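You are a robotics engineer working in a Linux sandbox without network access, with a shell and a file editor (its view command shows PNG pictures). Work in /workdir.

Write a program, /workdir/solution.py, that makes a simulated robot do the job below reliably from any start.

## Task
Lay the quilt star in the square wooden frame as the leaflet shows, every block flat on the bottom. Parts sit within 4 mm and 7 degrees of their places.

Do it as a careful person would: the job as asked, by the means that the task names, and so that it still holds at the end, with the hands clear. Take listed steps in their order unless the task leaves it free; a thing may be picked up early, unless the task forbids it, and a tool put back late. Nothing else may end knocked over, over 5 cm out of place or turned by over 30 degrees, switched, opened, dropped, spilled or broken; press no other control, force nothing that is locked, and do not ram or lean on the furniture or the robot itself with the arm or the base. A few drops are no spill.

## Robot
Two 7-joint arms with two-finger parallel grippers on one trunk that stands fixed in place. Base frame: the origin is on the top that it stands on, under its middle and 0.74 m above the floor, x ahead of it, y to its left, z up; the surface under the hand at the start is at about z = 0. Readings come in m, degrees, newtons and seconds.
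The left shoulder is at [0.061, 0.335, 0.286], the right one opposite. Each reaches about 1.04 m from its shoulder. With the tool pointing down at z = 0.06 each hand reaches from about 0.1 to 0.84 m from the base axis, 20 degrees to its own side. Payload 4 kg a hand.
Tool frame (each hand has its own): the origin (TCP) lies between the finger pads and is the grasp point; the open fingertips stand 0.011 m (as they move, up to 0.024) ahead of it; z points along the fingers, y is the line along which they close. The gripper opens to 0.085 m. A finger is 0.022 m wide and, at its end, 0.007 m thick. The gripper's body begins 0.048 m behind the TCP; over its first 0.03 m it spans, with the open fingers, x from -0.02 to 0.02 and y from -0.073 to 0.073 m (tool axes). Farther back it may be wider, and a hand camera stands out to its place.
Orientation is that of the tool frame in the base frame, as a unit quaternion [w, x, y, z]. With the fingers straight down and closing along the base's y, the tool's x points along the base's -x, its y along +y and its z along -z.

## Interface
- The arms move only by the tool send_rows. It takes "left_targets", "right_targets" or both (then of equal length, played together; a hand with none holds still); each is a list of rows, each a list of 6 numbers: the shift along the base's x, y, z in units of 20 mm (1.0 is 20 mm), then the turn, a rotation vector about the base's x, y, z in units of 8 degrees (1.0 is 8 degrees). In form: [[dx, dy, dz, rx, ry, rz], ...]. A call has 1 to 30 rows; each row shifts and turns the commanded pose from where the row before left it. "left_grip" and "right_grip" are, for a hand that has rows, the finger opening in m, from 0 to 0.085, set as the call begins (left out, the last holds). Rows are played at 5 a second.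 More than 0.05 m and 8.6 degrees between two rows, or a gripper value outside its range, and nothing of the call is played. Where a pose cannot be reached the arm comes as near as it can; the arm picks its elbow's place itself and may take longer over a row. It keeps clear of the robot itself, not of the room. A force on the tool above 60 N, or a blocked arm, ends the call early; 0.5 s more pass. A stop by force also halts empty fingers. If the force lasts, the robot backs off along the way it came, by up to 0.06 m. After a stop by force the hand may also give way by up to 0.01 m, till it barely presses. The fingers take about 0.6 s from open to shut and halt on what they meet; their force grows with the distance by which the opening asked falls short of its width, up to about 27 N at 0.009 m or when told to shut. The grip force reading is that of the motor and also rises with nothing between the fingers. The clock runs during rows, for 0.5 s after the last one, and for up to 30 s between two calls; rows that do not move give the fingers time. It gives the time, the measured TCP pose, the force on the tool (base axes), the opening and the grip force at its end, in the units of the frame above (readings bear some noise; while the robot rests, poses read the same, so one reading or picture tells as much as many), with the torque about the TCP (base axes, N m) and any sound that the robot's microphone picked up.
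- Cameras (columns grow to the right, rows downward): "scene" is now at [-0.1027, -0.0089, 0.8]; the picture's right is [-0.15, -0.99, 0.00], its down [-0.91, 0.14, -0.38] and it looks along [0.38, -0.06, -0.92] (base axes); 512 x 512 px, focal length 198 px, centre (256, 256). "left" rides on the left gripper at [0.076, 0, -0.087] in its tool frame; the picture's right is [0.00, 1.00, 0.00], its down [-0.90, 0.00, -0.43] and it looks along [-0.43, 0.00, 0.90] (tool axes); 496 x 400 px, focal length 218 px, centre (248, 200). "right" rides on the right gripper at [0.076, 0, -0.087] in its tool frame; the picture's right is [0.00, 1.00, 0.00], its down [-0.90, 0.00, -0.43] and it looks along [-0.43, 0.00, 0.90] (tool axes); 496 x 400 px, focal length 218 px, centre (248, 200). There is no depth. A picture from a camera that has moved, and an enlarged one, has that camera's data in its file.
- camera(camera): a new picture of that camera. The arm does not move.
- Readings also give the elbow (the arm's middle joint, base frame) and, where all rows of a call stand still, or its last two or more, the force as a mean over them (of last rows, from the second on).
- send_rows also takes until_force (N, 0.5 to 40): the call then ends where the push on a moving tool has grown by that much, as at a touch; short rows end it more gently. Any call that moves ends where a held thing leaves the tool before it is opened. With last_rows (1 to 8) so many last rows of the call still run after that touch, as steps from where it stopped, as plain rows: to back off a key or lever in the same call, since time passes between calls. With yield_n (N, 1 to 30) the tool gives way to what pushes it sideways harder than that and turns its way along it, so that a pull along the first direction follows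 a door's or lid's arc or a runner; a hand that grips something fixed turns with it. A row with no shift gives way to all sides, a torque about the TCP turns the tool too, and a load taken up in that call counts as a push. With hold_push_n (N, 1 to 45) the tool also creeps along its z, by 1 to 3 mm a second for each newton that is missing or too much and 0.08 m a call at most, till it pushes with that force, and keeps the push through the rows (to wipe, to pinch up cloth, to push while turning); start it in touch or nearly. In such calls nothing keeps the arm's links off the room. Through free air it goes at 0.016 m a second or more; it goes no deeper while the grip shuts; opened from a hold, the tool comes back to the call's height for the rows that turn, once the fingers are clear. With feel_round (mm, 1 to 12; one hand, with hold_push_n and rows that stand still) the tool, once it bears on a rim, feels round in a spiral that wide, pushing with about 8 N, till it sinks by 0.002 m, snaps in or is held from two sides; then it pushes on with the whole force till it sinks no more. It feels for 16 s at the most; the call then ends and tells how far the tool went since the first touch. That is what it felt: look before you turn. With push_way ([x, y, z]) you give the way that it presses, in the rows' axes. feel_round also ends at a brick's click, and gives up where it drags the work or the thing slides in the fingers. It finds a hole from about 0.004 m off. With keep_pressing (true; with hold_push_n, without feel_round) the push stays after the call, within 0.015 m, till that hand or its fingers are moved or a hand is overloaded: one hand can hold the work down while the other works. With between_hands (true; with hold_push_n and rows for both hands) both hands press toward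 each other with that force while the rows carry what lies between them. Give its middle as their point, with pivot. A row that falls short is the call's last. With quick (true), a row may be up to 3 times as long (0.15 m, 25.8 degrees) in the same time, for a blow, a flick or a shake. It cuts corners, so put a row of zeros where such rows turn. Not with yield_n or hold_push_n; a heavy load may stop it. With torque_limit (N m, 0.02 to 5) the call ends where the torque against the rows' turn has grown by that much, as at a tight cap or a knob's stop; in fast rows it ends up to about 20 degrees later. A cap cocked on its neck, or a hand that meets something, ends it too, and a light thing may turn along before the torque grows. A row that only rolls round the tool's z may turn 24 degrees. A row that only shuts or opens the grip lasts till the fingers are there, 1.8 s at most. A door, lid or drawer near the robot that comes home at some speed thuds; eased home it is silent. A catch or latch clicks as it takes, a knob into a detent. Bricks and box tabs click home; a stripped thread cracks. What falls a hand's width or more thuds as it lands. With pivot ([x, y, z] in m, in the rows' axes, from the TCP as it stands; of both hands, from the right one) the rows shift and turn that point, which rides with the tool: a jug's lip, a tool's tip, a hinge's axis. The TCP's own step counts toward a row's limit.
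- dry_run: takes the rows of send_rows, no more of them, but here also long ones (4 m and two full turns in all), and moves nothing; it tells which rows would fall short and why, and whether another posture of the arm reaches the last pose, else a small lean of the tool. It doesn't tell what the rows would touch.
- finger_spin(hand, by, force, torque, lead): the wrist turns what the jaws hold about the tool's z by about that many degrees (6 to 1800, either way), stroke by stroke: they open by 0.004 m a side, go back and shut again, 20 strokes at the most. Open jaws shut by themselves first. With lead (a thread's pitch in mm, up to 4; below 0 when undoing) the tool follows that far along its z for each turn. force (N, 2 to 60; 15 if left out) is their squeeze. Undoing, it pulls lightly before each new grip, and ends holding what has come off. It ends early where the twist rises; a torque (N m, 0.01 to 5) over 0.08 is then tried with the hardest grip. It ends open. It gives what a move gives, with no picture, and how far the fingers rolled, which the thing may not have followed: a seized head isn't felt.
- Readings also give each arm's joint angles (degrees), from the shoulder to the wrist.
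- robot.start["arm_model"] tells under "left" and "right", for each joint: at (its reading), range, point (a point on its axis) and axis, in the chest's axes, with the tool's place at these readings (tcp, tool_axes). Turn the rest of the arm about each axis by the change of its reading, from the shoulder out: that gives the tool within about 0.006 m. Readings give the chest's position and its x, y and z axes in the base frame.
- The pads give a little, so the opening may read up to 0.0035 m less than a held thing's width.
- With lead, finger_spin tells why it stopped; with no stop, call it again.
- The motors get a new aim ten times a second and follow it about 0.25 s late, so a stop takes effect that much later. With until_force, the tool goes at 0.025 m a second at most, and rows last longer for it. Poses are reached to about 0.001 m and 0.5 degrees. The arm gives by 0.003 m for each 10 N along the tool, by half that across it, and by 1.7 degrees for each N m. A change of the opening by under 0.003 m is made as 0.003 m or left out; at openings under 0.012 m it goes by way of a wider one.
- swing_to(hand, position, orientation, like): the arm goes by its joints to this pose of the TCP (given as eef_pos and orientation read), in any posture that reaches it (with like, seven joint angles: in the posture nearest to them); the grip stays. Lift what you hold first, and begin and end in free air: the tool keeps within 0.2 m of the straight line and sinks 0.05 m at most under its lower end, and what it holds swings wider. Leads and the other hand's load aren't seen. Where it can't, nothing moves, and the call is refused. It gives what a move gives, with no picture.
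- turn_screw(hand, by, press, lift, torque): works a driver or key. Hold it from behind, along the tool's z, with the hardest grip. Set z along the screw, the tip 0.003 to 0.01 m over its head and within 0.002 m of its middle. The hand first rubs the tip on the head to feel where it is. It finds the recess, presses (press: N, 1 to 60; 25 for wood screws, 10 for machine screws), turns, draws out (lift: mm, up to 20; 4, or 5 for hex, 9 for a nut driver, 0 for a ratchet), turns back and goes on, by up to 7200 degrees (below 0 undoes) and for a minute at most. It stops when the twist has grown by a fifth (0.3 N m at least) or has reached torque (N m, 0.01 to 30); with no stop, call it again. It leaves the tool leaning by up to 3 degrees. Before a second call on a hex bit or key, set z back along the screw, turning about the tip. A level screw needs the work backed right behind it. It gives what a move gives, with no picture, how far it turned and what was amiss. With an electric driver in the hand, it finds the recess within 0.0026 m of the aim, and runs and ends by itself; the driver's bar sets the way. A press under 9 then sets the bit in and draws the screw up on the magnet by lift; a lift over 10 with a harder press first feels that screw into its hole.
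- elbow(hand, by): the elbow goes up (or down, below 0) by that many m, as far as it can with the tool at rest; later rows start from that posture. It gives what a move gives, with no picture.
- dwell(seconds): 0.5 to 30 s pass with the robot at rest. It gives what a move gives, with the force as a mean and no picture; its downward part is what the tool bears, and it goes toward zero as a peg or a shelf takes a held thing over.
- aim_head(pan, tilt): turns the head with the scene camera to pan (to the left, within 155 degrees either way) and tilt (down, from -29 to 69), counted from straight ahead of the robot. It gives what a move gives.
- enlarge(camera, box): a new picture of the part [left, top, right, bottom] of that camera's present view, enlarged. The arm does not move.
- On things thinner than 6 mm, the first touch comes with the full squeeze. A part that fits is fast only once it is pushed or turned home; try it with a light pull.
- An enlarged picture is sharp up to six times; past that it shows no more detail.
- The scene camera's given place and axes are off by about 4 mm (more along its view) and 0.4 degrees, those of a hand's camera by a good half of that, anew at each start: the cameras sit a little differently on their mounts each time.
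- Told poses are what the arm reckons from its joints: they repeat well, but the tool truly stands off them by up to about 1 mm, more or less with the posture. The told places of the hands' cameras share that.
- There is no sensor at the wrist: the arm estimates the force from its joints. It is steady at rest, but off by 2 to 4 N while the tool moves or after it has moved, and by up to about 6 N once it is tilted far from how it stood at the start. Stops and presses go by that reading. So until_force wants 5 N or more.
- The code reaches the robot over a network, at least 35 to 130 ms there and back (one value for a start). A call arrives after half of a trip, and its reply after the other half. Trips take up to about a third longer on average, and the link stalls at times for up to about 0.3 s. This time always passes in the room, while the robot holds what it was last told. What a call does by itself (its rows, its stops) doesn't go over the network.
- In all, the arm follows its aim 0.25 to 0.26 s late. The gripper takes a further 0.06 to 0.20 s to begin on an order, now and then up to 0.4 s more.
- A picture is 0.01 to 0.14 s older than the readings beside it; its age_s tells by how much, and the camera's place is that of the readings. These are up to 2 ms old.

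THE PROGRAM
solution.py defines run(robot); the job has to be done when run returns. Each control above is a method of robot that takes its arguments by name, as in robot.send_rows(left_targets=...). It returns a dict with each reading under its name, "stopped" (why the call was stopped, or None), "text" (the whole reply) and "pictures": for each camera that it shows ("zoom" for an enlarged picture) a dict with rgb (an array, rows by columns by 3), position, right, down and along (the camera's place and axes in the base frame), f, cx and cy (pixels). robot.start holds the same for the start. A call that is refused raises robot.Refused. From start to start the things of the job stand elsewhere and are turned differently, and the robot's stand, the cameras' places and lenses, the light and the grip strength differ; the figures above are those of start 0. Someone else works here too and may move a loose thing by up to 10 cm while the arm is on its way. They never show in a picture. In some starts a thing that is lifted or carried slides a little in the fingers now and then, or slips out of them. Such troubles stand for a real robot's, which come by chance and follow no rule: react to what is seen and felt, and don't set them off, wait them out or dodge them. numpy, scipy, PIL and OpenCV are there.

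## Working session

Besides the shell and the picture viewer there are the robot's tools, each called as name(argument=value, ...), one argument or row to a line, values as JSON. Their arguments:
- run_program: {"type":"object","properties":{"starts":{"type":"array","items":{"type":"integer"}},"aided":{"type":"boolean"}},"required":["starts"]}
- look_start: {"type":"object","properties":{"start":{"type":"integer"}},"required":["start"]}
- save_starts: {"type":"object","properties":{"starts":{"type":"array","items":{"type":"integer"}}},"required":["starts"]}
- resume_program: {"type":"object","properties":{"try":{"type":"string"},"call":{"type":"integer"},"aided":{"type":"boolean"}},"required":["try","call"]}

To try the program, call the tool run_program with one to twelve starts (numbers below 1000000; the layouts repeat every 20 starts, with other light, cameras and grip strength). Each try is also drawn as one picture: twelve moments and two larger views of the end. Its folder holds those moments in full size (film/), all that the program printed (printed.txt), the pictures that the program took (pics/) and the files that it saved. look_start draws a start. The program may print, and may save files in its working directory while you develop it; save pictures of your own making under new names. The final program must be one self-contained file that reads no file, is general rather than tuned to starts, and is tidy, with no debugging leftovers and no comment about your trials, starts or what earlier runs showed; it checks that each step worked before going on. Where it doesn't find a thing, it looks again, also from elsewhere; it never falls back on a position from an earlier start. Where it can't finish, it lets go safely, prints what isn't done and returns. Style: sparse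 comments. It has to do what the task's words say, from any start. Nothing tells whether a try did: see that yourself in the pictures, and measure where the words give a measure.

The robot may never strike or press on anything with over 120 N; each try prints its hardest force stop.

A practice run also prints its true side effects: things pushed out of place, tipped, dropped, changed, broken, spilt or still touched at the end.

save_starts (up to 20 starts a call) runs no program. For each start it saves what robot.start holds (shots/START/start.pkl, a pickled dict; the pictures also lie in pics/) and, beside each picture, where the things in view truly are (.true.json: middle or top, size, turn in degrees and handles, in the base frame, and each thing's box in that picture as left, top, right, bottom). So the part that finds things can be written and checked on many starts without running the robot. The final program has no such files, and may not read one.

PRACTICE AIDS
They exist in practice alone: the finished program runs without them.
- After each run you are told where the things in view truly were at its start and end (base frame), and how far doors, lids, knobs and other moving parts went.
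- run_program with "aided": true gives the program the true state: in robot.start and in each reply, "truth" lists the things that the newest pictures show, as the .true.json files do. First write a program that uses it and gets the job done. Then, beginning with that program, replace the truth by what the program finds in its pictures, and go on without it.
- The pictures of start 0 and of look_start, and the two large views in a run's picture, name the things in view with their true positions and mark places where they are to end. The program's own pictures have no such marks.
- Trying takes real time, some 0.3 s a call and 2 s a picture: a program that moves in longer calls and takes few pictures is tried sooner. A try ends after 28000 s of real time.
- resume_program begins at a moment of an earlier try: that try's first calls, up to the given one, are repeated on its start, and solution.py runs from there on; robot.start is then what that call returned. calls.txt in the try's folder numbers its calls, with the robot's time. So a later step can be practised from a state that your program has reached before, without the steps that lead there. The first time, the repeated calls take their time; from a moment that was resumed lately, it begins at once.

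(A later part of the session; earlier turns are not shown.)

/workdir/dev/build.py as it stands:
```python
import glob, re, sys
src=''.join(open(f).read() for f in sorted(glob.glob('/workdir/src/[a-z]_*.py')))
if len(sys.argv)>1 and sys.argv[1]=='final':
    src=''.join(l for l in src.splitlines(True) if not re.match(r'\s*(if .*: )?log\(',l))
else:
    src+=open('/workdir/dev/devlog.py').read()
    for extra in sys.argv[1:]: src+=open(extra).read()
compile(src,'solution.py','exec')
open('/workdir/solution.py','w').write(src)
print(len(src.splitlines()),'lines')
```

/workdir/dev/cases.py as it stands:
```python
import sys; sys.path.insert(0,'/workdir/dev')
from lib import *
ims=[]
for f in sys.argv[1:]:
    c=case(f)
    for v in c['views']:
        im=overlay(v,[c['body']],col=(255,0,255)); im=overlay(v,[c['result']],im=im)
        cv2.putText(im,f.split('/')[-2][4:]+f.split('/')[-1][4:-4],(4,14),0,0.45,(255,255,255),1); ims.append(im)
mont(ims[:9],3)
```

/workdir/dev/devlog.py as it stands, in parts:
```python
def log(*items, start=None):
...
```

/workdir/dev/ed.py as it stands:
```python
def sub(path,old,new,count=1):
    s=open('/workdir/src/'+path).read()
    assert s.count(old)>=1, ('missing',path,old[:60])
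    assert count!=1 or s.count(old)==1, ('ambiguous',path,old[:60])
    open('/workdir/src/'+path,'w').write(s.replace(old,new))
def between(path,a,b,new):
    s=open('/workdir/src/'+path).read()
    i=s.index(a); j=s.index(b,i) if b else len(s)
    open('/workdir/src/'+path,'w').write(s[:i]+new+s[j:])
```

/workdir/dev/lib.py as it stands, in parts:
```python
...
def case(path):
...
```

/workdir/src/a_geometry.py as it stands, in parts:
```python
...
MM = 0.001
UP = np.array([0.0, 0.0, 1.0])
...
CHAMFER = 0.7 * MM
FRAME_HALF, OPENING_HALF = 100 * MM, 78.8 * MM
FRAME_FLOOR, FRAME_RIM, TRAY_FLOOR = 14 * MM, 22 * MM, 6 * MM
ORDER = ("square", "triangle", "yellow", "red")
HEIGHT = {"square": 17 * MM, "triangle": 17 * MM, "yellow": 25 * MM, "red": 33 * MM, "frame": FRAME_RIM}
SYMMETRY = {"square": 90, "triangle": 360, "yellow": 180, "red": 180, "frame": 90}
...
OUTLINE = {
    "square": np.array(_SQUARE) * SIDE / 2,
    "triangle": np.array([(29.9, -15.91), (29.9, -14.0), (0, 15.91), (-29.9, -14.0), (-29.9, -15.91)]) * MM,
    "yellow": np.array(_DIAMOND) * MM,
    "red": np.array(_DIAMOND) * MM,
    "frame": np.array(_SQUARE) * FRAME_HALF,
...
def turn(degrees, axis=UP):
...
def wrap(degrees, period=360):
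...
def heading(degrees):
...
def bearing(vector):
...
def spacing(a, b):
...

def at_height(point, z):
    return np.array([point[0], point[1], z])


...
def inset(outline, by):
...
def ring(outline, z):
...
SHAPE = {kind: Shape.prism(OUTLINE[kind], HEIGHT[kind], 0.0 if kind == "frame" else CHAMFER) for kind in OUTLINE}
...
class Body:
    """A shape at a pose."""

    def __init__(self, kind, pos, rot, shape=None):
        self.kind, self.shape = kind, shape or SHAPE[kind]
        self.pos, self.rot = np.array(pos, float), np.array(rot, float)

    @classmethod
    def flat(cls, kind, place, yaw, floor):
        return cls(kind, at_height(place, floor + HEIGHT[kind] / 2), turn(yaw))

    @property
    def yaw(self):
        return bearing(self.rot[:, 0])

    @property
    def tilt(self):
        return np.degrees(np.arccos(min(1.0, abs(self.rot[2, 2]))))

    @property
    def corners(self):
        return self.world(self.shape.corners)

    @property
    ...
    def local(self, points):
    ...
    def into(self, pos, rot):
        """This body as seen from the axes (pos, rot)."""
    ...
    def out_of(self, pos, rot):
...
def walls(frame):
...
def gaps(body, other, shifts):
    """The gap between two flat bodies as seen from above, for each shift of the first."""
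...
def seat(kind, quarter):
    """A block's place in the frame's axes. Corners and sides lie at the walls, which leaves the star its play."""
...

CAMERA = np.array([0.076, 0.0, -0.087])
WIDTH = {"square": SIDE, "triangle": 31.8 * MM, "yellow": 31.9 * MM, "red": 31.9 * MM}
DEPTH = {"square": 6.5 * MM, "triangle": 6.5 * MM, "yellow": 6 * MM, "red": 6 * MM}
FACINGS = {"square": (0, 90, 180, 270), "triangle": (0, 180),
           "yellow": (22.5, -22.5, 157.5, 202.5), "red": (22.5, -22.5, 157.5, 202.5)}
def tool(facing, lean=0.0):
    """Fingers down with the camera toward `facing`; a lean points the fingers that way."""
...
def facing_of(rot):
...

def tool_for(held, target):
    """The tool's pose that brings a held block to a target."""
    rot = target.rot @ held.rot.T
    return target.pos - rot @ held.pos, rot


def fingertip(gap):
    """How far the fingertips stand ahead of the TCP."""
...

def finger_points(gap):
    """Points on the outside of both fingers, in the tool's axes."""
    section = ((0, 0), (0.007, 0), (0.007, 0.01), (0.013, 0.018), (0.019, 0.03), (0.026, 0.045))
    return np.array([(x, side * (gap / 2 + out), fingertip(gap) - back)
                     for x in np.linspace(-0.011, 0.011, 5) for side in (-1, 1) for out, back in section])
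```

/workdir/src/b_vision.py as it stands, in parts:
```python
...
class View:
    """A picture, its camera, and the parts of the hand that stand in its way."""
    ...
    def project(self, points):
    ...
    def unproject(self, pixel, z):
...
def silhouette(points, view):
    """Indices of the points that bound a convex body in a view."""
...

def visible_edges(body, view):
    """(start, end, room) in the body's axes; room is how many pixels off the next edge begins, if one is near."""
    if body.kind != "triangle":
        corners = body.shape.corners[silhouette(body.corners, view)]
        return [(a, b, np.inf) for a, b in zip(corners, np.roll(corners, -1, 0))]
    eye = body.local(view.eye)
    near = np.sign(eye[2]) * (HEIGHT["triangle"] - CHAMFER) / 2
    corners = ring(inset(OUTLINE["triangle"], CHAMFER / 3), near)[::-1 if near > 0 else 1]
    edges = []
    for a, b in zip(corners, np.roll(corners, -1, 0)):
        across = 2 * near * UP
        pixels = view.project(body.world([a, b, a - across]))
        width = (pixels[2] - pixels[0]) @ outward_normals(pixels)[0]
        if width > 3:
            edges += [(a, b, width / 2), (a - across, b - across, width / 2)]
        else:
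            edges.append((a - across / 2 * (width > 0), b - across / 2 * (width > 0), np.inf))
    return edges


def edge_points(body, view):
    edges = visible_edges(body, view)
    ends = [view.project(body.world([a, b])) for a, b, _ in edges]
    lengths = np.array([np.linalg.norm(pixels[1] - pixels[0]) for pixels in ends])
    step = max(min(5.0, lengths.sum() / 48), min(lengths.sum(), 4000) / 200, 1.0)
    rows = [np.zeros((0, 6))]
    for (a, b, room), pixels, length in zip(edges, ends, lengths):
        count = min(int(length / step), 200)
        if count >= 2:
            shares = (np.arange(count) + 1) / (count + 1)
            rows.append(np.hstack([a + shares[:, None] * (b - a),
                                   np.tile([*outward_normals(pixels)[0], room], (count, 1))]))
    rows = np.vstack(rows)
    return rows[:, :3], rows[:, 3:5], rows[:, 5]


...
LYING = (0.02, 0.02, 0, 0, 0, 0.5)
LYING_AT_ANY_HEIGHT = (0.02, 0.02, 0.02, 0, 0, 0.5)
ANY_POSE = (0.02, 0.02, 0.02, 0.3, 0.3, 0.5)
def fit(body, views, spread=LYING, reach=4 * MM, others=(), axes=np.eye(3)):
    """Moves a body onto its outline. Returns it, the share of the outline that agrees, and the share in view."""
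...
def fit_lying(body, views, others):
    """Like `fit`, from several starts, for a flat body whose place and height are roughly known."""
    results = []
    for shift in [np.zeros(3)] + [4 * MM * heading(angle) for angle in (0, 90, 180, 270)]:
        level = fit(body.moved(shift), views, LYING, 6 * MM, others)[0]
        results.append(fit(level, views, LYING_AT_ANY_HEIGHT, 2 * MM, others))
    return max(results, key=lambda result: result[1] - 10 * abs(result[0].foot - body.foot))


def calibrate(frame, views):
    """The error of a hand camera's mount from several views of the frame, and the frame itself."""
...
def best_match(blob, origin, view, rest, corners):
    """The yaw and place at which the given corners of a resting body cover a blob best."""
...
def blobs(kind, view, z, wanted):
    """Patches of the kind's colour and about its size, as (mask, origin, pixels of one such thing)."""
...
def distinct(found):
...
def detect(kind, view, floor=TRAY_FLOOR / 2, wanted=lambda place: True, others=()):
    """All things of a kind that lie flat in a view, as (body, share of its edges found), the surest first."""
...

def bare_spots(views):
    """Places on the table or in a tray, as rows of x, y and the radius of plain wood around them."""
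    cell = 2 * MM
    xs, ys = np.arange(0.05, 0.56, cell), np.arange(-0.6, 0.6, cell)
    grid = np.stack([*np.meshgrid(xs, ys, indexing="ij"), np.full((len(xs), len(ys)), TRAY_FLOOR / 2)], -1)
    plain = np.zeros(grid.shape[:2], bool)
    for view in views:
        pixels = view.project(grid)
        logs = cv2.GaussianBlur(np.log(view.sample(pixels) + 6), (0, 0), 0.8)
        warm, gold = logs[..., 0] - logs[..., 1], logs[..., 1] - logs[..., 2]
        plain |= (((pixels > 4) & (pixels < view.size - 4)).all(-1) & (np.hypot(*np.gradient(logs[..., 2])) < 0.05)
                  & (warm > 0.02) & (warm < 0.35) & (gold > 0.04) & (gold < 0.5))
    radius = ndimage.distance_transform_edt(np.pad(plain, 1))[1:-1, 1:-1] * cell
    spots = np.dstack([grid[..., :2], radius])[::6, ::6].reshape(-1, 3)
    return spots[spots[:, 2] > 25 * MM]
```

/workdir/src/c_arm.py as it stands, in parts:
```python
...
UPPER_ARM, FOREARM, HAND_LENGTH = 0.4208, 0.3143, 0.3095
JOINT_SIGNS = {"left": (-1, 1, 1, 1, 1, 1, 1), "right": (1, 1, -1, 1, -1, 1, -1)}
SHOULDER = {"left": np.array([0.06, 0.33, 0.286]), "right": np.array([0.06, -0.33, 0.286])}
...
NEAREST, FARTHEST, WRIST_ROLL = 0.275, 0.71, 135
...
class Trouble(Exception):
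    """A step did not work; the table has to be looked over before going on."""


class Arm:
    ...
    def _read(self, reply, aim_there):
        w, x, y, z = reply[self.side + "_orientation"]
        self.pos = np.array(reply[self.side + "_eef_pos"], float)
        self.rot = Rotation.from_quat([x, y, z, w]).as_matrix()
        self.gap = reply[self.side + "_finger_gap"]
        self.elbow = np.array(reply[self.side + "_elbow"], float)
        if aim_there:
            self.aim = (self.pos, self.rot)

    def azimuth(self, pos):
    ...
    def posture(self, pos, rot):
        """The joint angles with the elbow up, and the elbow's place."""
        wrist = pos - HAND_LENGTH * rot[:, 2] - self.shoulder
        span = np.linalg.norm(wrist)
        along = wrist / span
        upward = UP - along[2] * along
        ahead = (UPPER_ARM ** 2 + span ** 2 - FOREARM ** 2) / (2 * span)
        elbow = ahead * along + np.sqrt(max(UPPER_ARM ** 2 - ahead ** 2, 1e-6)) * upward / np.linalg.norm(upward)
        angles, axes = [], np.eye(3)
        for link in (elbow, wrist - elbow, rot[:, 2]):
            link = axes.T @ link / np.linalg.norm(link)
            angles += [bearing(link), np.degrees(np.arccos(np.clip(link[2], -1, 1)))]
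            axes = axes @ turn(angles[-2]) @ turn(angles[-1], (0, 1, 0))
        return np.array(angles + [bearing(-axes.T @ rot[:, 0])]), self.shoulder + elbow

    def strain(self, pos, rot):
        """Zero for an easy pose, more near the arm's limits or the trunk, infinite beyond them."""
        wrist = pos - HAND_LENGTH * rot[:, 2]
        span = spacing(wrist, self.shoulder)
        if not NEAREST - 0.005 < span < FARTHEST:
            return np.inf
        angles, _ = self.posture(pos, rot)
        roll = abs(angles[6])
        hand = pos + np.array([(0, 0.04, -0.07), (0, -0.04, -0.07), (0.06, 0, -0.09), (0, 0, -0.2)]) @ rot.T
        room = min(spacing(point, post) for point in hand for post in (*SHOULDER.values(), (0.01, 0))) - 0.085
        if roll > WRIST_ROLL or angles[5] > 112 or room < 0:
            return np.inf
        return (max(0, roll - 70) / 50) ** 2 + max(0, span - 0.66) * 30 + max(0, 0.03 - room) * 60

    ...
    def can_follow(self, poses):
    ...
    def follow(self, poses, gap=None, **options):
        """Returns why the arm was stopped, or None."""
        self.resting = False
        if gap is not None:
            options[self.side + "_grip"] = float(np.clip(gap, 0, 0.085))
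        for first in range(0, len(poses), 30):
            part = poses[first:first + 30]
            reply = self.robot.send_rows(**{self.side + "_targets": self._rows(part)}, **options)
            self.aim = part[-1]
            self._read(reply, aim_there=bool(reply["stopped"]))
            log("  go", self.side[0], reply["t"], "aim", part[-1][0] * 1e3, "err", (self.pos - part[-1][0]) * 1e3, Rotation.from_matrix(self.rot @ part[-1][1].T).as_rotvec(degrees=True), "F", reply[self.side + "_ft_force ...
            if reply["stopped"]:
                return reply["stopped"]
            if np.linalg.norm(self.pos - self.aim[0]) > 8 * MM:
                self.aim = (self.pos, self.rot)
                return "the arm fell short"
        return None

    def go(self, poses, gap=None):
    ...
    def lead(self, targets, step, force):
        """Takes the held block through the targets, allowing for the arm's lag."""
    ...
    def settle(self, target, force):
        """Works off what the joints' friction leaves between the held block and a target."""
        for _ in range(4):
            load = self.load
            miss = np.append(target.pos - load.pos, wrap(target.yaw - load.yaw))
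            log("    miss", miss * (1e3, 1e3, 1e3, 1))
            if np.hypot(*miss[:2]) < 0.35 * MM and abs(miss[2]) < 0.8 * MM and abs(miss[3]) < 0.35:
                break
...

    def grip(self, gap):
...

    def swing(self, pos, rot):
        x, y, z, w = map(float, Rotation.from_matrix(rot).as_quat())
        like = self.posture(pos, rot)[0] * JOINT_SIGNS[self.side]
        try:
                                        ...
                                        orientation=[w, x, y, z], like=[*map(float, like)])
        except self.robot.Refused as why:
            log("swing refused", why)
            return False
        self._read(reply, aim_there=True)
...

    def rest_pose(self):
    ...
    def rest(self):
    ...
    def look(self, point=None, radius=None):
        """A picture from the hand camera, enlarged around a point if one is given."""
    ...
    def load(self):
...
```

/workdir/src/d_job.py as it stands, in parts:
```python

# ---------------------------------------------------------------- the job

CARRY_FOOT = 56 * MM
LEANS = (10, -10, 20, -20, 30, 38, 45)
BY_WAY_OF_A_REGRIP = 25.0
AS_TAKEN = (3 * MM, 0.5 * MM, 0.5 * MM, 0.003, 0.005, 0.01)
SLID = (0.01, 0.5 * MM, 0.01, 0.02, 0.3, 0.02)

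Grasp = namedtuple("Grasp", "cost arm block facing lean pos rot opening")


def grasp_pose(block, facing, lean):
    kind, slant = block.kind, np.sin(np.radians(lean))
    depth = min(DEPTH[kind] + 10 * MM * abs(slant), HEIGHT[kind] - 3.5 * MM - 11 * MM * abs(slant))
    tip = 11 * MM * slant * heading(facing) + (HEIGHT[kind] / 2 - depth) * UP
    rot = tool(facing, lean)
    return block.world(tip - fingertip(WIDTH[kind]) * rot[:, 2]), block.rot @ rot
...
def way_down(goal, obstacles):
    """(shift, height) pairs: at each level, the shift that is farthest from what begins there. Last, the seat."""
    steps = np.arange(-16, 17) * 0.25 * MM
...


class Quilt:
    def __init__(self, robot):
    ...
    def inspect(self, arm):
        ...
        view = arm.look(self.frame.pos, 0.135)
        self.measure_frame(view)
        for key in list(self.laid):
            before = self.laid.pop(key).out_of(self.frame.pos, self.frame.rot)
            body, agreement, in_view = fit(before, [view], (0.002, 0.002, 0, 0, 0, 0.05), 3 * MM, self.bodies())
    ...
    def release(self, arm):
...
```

View /workdir/runs/011_start0/film.png

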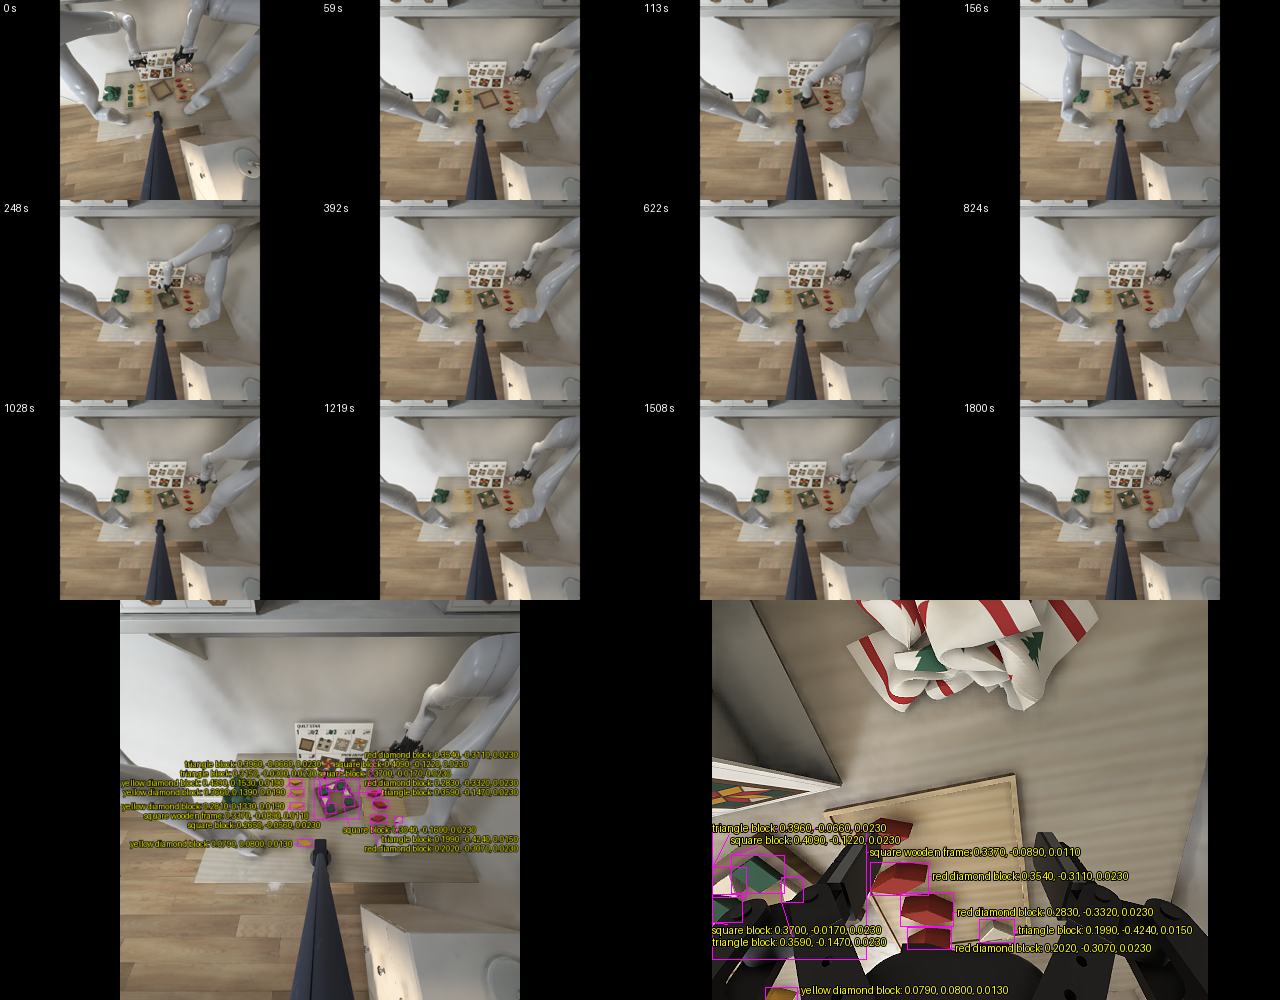

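```bash
cd /workdir && python3 dev/cases.py runs/011_start2/case_00{2,5,6}_measure_frame* runs/011_start5/case_00{2,3,4}_measure_frame*
```

```text
(no output)
```

View /tmp/m.png

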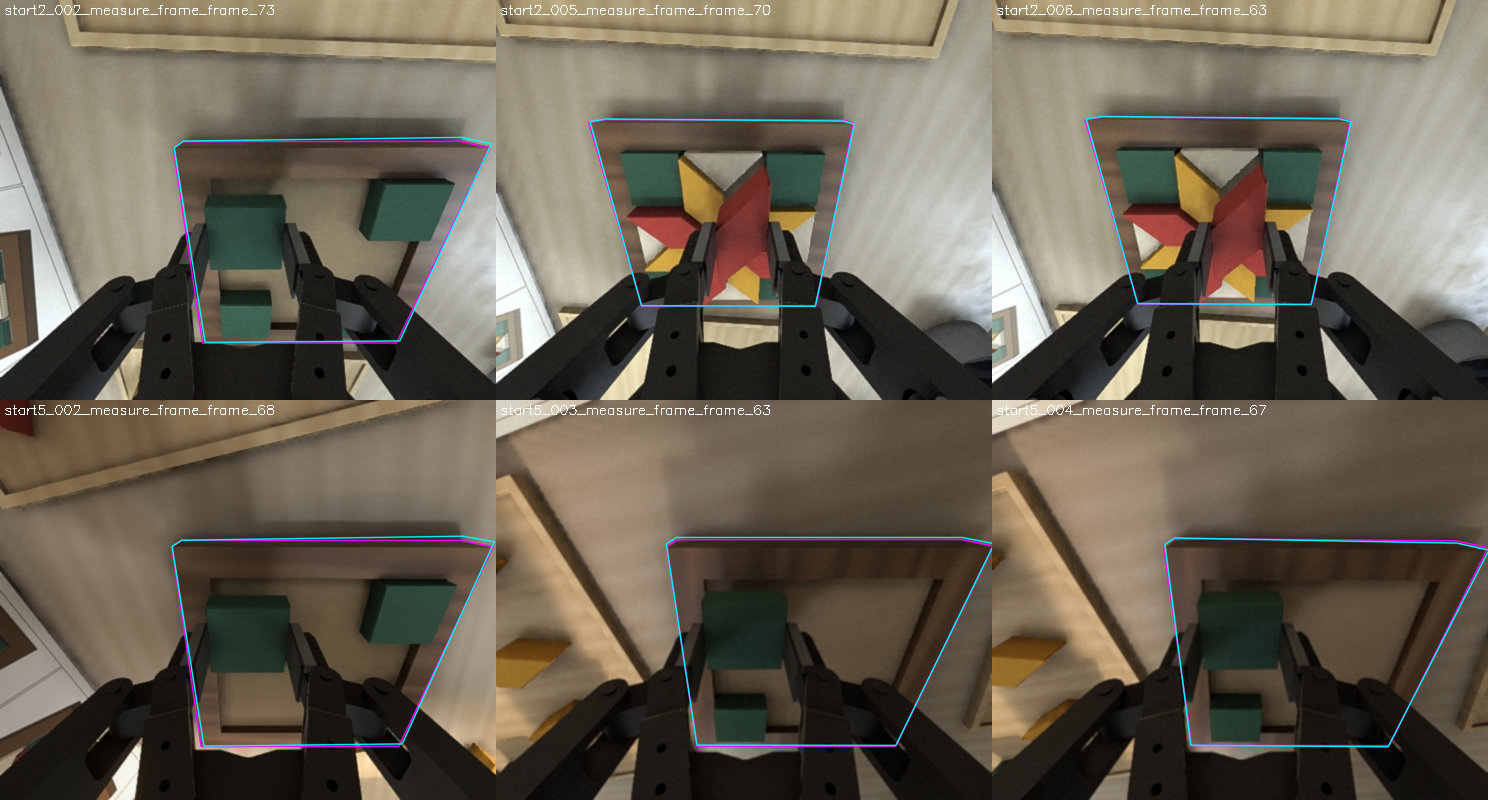

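```bash
cd /workdir && cat > dev/t_frame.py <<'EOF'
import sys; sys.path.insert(0,'/workdir/dev')
import lib
from lib import *
files=sorted(glob.glob('runs/0*/case_*measure_frame*'))
old=lib.visible_edges
def mk(mode):
    def ve(body,view):
        if body.kind!='frame' or mode==0: return old(body,view)
        eye=body.local(view.eye)
        edges=old(body,view)
        if mode>=2:
            edges=[e for e in edges if e[0][2]>0 and e[1][2]>0]
        inner=ring(np.array(_SQ)*OPENING_HALF,FRAME_RIM/2)
        for a,b in zip(inner,np.roll(inner,-1,0)):
            if eye[:2]@(a+b)[:2]/2>OPENING_HALF**2 or mode==3:
                hidden=eye[:2]@(a+b)[:2]/2>OPENING_HALF**2
                if hidden: edges.append((a,b,np.inf))
                else: edges.append((a,b,3.0))
        if mode>=3:
            outer=ring(np.array(_SQ)*FRAME_HALF,FRAME_RIM/2)[::-1]
            for a,b in zip(outer,np.roll(outer,-1,0)):
                if eye[:2]@(a+b)[:2]/2>FRAME_HALF**2: edges.append((a,b,3.0))
        return edges
    return ve
_SQ=[(1, -1), (1, 1), (-1, 1), (-1, -1)]
for f in files:
    c=case(f); s=f[5:32]
    for mode in (0,1,2,3):
        lib.visible_edges=mk(mode)
        b,a,iv=lib.fit(c['body'],c['views'],c['spread'],c['reach'],c['others'])
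        d=(b.pos-c['body'].pos)*1e3
        s+=' | %5.1f %5.1f %5.1f %5.2f a%.2f v%.2f'%(*d,wrap(b.yaw-c['body'].yaw),a,iv)
    print(s)
EOF
python3 dev/t_frame.py
```

```text
011_start0/case_001_measure |   0.2  -0.3   0.1 -0.05 a0.84 v0.49 |  -0.1  -0.9  -0.0 -0.43 a0.77 v0.60 |   1.3  -3.6   0.1 -0.16 a0.72 v0.46 |   0.4  -0.4   0.3  0.24 a0.79 v0.52
011_start0/case_003_measure |   0.1   0.1  -0.1  0.09 a0.77 v0.57 |   0.1  -0.0  -0.0  0.08 a0.70 v0.66 |   0.3  -0.1  -0.0 -0.00 a0.81 v0.53 |   0.0   0.5  -0.0  0.03 a0.83 v0.53
011_start2/case_001_measure |  -0.2  -0.1  -0.4  0.04 a0.81 v0.56 |  -0.3  -0.1  -0.3  0.08 a0.77 v0.64 |  -0.2   0.3  -0.4 -0.01 a0.75 v0.52 |  -0.2   0.4  -0.4 -0.02 a0.85 v0.54
011_start2/case_002_measure |  -1.4  -1.6  -0.4  0.66 a0.73 v0.58 |  -0.8  -1.0  -0.1  0.03 a0.60 v0.66 |  -1.0  -0.7  -0.2  0.13 a0.70 v0.53 |  -1.0  -0.2  -0.1  0.07 a0.80 v0.52
011_start2/case_004_measure |  -2.3  -1.7   0.3 -0.33 a0.85 v0.65 |  -2.3  -1.5   0.3 -0.36 a0.71 v0.71 |  -2.3  -1.5   0.3 -0.36 a0.71 v0.71 |  -2.3  -1.6   0.3 -0.35 a0.66 v0.49
011_start2/case_005_measure |  -0.3   0.1  -0.2 -0.40 a0.70 v0.70 |  -0.2   0.1  -0.2 -0.43 a0.65 v0.62 |  -0.2   0.1  -0.2 -0.40 a0.90 v0.49 |  -0.3   0.5  -0.3 -0.36 a0.83 v0.42
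011_start2/case_006_measure |  -0.2   0.0  -0.3 -0.33 a0.63 v0.70 |  -0.3   0.2  -0.4 -0.26 a0.61 v0.62 |  -0.1  -0.3  -0.2 -0.47 a0.91 v0.52 |  -0.2   0.2  -0.3 -0.34 a0.81 v0.44
011_start5/case_002_measure |  -1.7  -1.1  -0.5  0.80 a0.68 v0.56 |  -0.2   0.1  -0.1 -0.24 a0.56 v0.64 |   0.2   1.5  -0.1 -0.20 a0.78 v0.46 |  -0.1   0.4  -0.1 -0.18 a0.83 v0.54
011_start5/case_003_measure |   1.4  -0.3  -0.1 -0.05 a0.63 v0.55 |   0.9   0.5   0.2 -0.57 a0.58 v0.64 |   0.1   0.0  -0.1  0.04 a0.70 v0.51 |  -0.7   0.1  -0.2  0.21 a0.78 v0.54
011_start5/case_004_measure |  -0.5   0.0   0.3 -0.58 a0.67 v0.55 |  -0.7  -0.1   0.2 -0.43 a0.65 v0.63 |  -0.9  -0.3   0.1 -0.18 a0.71 v0.51 |  -1.5  -0.1   0.1 -0.15 a0.73 v0.53
011_start5/case_005_measure |  -1.6  -0.3  -0.1 -0.07 a0.79 v0.55 |  -1.3  -0.3  -0.1 -0.18 a0.72 v0.65 |  -1.1  -0.3   0.0 -0.21 a0.71 v0.51 |  -1.8  -0.1  -0.0 -0.17 a0.74 v0.54
011_start5/case_006_measure |  -0.6   0.2  -0.4 -0.80 a0.67 v0.55 |  -1.3  -0.2  -0.1 -0.30 a0.54 v0.57 |  -6.3   1.2  -0.1 -0.28 a0.61 v0.41 |  -1.9  -0.2  -0.0 -0.12 a0.73 v0.47
011_start5/case_007_measure |  -1.7  -0.2  -0.1 -0.27 a0.78 v0.54 |  -1.7  -0.2  -0.1 -0.23 a0.58 v0.58 |  -4.7   0.5  -0.1 -0.19 a0.56 v0.42 |  -2.1  -0.3  -0.0 -0.08 a0.74 v0.49
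011_start5/case_008_measure |  -0.3  -0.3   0.2 -0.03 a0.85 v0.70 |  -0.3  -0.2   0.2 -0.02 a0.72 v0.75 |  -0.3  -0.2   0.2 -0.02 a0.72 v0.75 |  -0.3  -0.2   0.2 -0.03 a0.71 v0.52
```

```bash
cd /workdir && python3 dev/cases.py runs/011_start0/case_004* runs/011_start3/case_00{1,2,3,4}* runs/011_start4/case_00{1,2,3}* runs/011_start2/case_007*; python3 -c "
from PIL import Image
im=Image.open('/tmp/m.png'); im.resize((im.width*4//5,im.height*4//5)).save('/tmp/m.png')"
```

```text
(no output)
```

View /tmp/m.png

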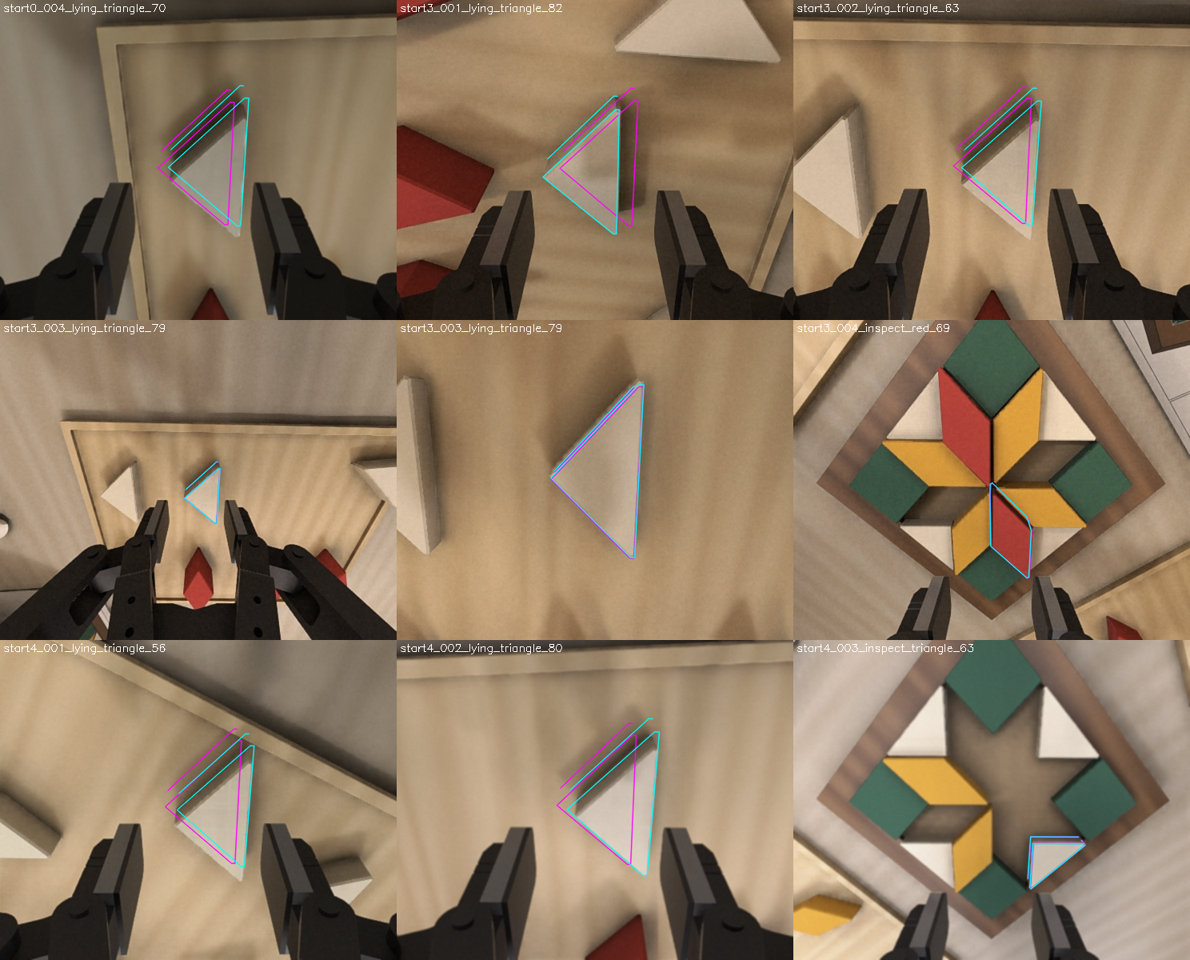

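```bash
cd /workdir && mkdir -p bak && cp -r src bak/src_011 && cat dev/ed.py && cat > /tmp/e1.py <<'EOF'
import sys; sys.path.insert(0,'/workdir/dev')
from ed import *
A,B,C='/workdir/src/a_geometry.py','/workdir/src/b_vision.py','/workdir/src/c_arm.py'
sub(A,'''def at_height(point, z):''','''def unit(vector):
    return vector / max(np.linalg.norm(vector), 1e-9)


def at_height(point, z):''')
sub(A,'''    """A shape at a pose."""

    def __init__(self, kind, pos, rot, shape=None):
        self.kind, self.shape = kind, shape or SHAPE[kind]
        self.pos, self.rot = np.array(pos, float), np.array(rot, float)

    @classmethod
    def flat(cls, kind, place, yaw, floor):
        return cls(kind, at_height(place, floor + HEIGHT[kind] / 2), turn(yaw))
''','''    """A shape at a pose."""

    def __init__(self, kind, pos, rot, shape=None):
        self.kind, self.shape = kind, shape or SHAPE[kind]
        self.pos, self.rot = np.array(pos, float), np.array(rot, float)
        self.examined = False

    @classmethod
    def standing(cls, kind, place, rot, floor):
        return cls(kind, at_height(place, floor - (SHAPE[kind].corners @ rot[2]).min()), rot)

    @classmethod
    def flat(cls, kind, place, yaw, floor):
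        return cls.standing(kind, place, turn(yaw), floor)
''')
sub(A,'''def tool_for(held, target):''','''def slant_of(rot):
    """The fingers' angle from straight down."""
    return np.degrees(np.arccos(np.clip(-rot[2, 2], -1, 1)))


def tool_for(held, target):''')
between(A,'def finger_points(gap):',None,'') if False else None
s=open(A).read()
s=s[:s.index('def finger_points(gap):')]+'''def finger_points(gap):
    """Points on the outside of both fingers, in the tool's axes."""
    section = np.array([(0, 0), (7, 0), (7, 10), (13, 18), (19, 30), (26, 45), (33, 65), (40, 90)]) * MM
    return np.array([(x, side * (gap / 2 + out), fingertip(gap) - back)
                     for x in np.linspace(-0.011, 0.011, 5) for side in (-1, 1) for out, back in section])


def side_hold(kind, facing, lean):
    """A block in the tool's axes, held near its top by two sides."""
    slant = np.sin(np.radians(lean))
    depth = min(DEPTH[kind] + 10 * MM * abs(slant), HEIGHT[kind] - 3.5 * MM - 11 * MM * abs(slant))
    tip = 11 * MM * slant * heading(facing) + (HEIGHT[kind] / 2 - depth) * UP
    rot = tool(facing, lean)
    return Body(kind, np.zeros(3), np.eye(3)).into(tip - fingertip(WIDTH[kind]) * rot[:, 2], rot)


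def face_hold(block, sign, lean):
    """A block that stands on edge, in the tool's axes, held near its highest part by both faces."""
    across = sign * block.rot[:, 2]
    down = unit(across[2] * across - UP)
    rot = np.column_stack([np.cross(across, down), across, down]) @ turn(lean, (0, 1, 0))
    corners = block.into(block.pos, rot).corners
    depth = corners[:, 2].min() + 9 * MM
    middle = corners[corners[:, 2] < depth, 0].mean()
    return block.into(block.pos + rot @ (middle, 0, depth - fingertip(HEIGHT[block.kind])), rot)


def ways_down(held):
    """Turns in which a held block can be let go: flat, or leaning so far that it falls flat."""
    turns = []
    for flat in (np.eye(3), turn(180, (0, 1, 0))):
        rot = flat @ held.rot.T
        if slant_of(rot) < 110:
            turns.append(turn(max(0, slant_of(rot) - MOST_SLANT), unit(np.cross(UP, rot[:, 2]))) @ flat)
    return turns
'''
open(A,'w').write(s)
sub(A,'''CAMERA = np.array([0.076, 0.0, -0.087])
''','''CAMERA = np.array([0.076, 0.0, -0.087])
MOST_SLANT = 56
''')

sub(B,'''def visible_edges(body, view):
    """(start, end, room) in the body's axes; room is how many pixels off the next edge begins, if one is near."""
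    if body.kind != "triangle":
        corners = body.shape.corners[silhouette(body.corners, view)]
        return [(a, b, np.inf) for a, b in zip(corners, np.roll(corners, -1, 0))]
    eye = body.local(view.eye)
    near = np.sign(eye[2]) * (HEIGHT["triangle"] - CHAMFER) / 2
    corners = ring(inset(OUTLINE["triangle"], CHAMFER / 3), near)[::-1 if near > 0 else 1]
    edges = []
    for a, b in zip(corners, np.roll(corners, -1, 0)):
''','''def sides(corners):
    return zip(corners, np.roll(corners, -1, 0))


def rim_edges(body, view):
    eye = body.local(view.eye)[:2]
    edges = []
    for half, sense in ((OPENING_HALF, 1), (FRAME_HALF, -1)):
        for a, b in sides(ring(np.array(_SQUARE) * half, FRAME_RIM / 2)[::sense]):
            wall_shows = sense * (eye @ (a + b)[:2] / 2 - half ** 2) < 0
            edges.append((a, b, 3.0 if wall_shows else np.inf))
    return edges


def triangle_edges(body, view):
    near = np.sign(body.local(view.eye)[2]) * (HEIGHT["triangle"] - CHAMFER) / 2
    edges = []
    for a, b in sides(ring(inset(OUTLINE["triangle"], CHAMFER / 3), near)[::-1 if near > 0 else 1]):
''')
sub(B,'''def edge_points(body, view):
''','''def visible_edges(body, view):
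    """(start, end, room) in the body's axes; room is how many pixels off the next edge begins, if one is near."""
    if body.kind == "rim":
        return rim_edges(body, view)
    if body.kind == "triangle":
        return triangle_edges(body, view)
    return [(a, b, np.inf) for a, b in sides(body.shape.corners[silhouette(body.corners, view)])]


def edge_points(body, view):
''')
sub(B,'''    results = []
    for shift in [np.zeros(3)] + [4 * MM * heading(angle) for angle in (0, 90, 180, 270)]:
        level = fit(body.moved(shift), views, LYING, 6 * MM, others)[0]
        results.append(fit(level, views, LYING_AT_ANY_HEIGHT, 2 * MM, others))
''','''    results = []
    for distance, angles in ((0, [0]), (4 * MM, range(0, 360, 90)), (8 * MM, range(0, 360, 45))):
        for angle in angles:
            level = fit(body.moved(distance * heading(angle)), views, LYING, 6 * MM, others)[0]
            results.append(fit(level, views, LYING_AT_ANY_HEIGHT, 2 * MM, others))
        if max(agreement for _, agreement, _ in results) > 0.97:
            break
''')
sub(B,'''def bare_spots(views):''','''def locate(kind, views, wanted, others):
    """A block that may lean on something or stand on edge, as (body, sureness)."""
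    turns = [np.eye(3)] + [turn(tilt, heading(FACINGS[kind][0] + angle))
                           for tilt in (25, 55, 90) for angle in range(0, SYMMETRY[kind], 45)]
    rests = [Body.standing(kind, (0, 0), rot, TRAY_FLOOR) for rot in turns]
    twins = [other for other in others if other.kind == kind]

    def new(place):
        return wanted(place) and all(np.linalg.norm(place - twin.pos) > 14 * MM for twin in twins)

    results = [(None, 0.0)]
    for view in views:
        guesses = [best_match(blob, origin, view, rest, rest.shape.corners)
                   for blob, origin, _ in blobs(kind, view, rests[0].pos[2], wanted) for rest in rests]
        guesses = [body for score, body in sorted(guesses, key=lambda guess: -guess[0]) if score > 0.4 and new(body.pos)]
        for guess in guesses[:5]:
            guess = fit(guess, [view], (0.02, 0.02, 0.001, 0.2, 0.2, 0.5), 5 * MM, others)[0]
            for lift in (-4, 4, 12, 20, 28, 36):
                body = Body(kind, view.unproject(view.project(guess.pos), guess.pos[2] + lift * MM), guess.rot)
                body, agreement, in_view = fit(body, views, ANY_POSE, 5 * MM, others)
                if new(body.pos):
                    results.append((body, agreement * in_view))
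    return max(results, key=lambda result: result[1])


def bare_spots(views):''')

sub(C,'''"gap", self.gap, "j7", reply[self.side + "_joint angles"][6], "el", (self.elbow - self.posture(self.pos, self.rot)[1]) * 100, reply["stopped"] or "",''','''"gap", self.gap, "j7", reply[self.side + "_joint angles"][6], "el", np.array(reply[self.side + "_elbow"]) * 100, (reply["stopped"] or "")[:75],''')
sub(C,'''        self.elbow = np.array(reply[self.side + "_elbow"], float)
''','')
sub(C,'''"""The joint angles with the elbow up, and the elbow's place."""''','''"""The joint angles with the elbow up."""''')
sub(C,'''        return np.array(angles + [bearing(-axes.T @ rot[:, 0])]), self.shoulder + elbow''','''        return np.array(angles + [bearing(-axes.T @ rot[:, 0])])''')
sub(C,'angles, _ = self.posture(pos, rot)','angles = self.posture(pos, rot)')
sub(C,'self.posture(pos, rot)[0] * JOINT_SIGNS','self.posture(pos, rot) * JOINT_SIGNS')
sub(C,'''        except self.robot.Refused as why:
            log("swing refused", why)
''','''        except self.robot.Refused:
            log("swing refused")
''')
sub(C,'< 0.35 * MM and abs(miss[2]) < 0.8 * MM and abs(miss[3]) < 0.35','< 0.5 * MM and abs(miss[2]) < 1 * MM and abs(miss[3]) < 0.45')
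sub(C,'''"""A step did not work; the table has to be looked over before going on."""''','''"""A step did not work."""''')
sub(C,'''    def swing(self, pos, rot):''','''    def release(self):
        self.held = None
        self.grip(self.gap + 7 * MM)
        self.go(self.line(self.aim, self.aim[0] - 24 * MM * self.rot[:, 2], self.aim[1], 0.007))

    def swing(self, pos, rot):''')
EOF
python3 /tmp/e1.py && python3 - <<'EOF'
import sys; sys.path.insert(0,'/workdir/dev')
s=open('/workdir/src/d_job.py').read()
head='''

# ---------------------------------------------------------------- the job

CARRY_FOOT = 56 * MM
LEANS = (0, 10, -10, 20, -20, 30, 38, 45)
BY_WAY_OF_A_REGRIP = 25.0
AS_TAKEN = (3 * MM, 0.5 * MM, 0.5 * MM, 0.003, 0.005, 0.01)
SLID = (0.01, 0.5 * MM, 0.01, 0.02, 0.3, 0.02)
NEARLY_KNOWN = (2 * MM, 2 * MM, 0, 0, 0, 0.05)

Grasp = namedtuple("Grasp", "cost arm block held opening blocker")


def way_in(goal, obstacles):
'''
i=s.index('    """(shift, height) pairs'); j=s.index('class Quilt:')
way=s[i:j]
body='''def clearance(pos, rot, gap, others):
    """How far the fingers keep from the nearest of the others, and which that is."""
    points = finger_points(gap) @ rot.T + pos
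    rooms = [(body.distance(points).min(), body) for body in others
             if body.kind == "wall" or spacing(body.pos, pos) < 0.08 + body.shape.radius]
    return min(rooms + [(points[:, 2].min(), None)], key=lambda room: room[0])


def opening_for(held, pos, rot, others):
    """The opening that keeps best clear of a block and its neighbours, as (room, nearest neighbour, opening)."""
    best = (-np.inf, None, 0.0)
    for spare in (5 * MM, 3.5 * MM, 2 * MM):
        opening = np.ptp(held.corners[:, 1]) + 2 * spare
        room, nearest = clearance(pos, rot, opening, others)
        if min(room, spare) > best[0] + 0.3 * MM:
            best = (min(room, spare), nearest, opening)
    return best


class Quilt:
    def __init__(self, robot):
        self.robot = robot
        self.arms = [Arm(robot, side) for side in SHOULDER]
        self.frame = None
        self.laid = {}       # (kind, quarter): block in the frame's axes
        self.loose = []
        self.lost = []       # blocks where they were last known to be
        self.vacant = []     # finds that a closer look did not bear out
        self.failures = []
        self.spots = np.zeros((0, 3))
        self.surveyed = False
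        self.head_view = None
        self.head_shift = np.zeros(3)

    # What is where

    def in_place(self):
        return [body.out_of(self.frame.pos, self.frame.rot) for body in self.laid.values()]

    def bodies(self, without=None):
        return [body for body in self.loose if body is not without] + self.in_place() + walls(self.frame)

    def open_quarters(self, kind):
        return [quarter for quarter in range(4) if (kind, quarter) not in self.laid]

    def over_frame(self, point, margin=0.0):
        return np.abs(self.frame.local(point)[:2]).max() < FRAME_HALF + margin

    def set_frame(self, frame):
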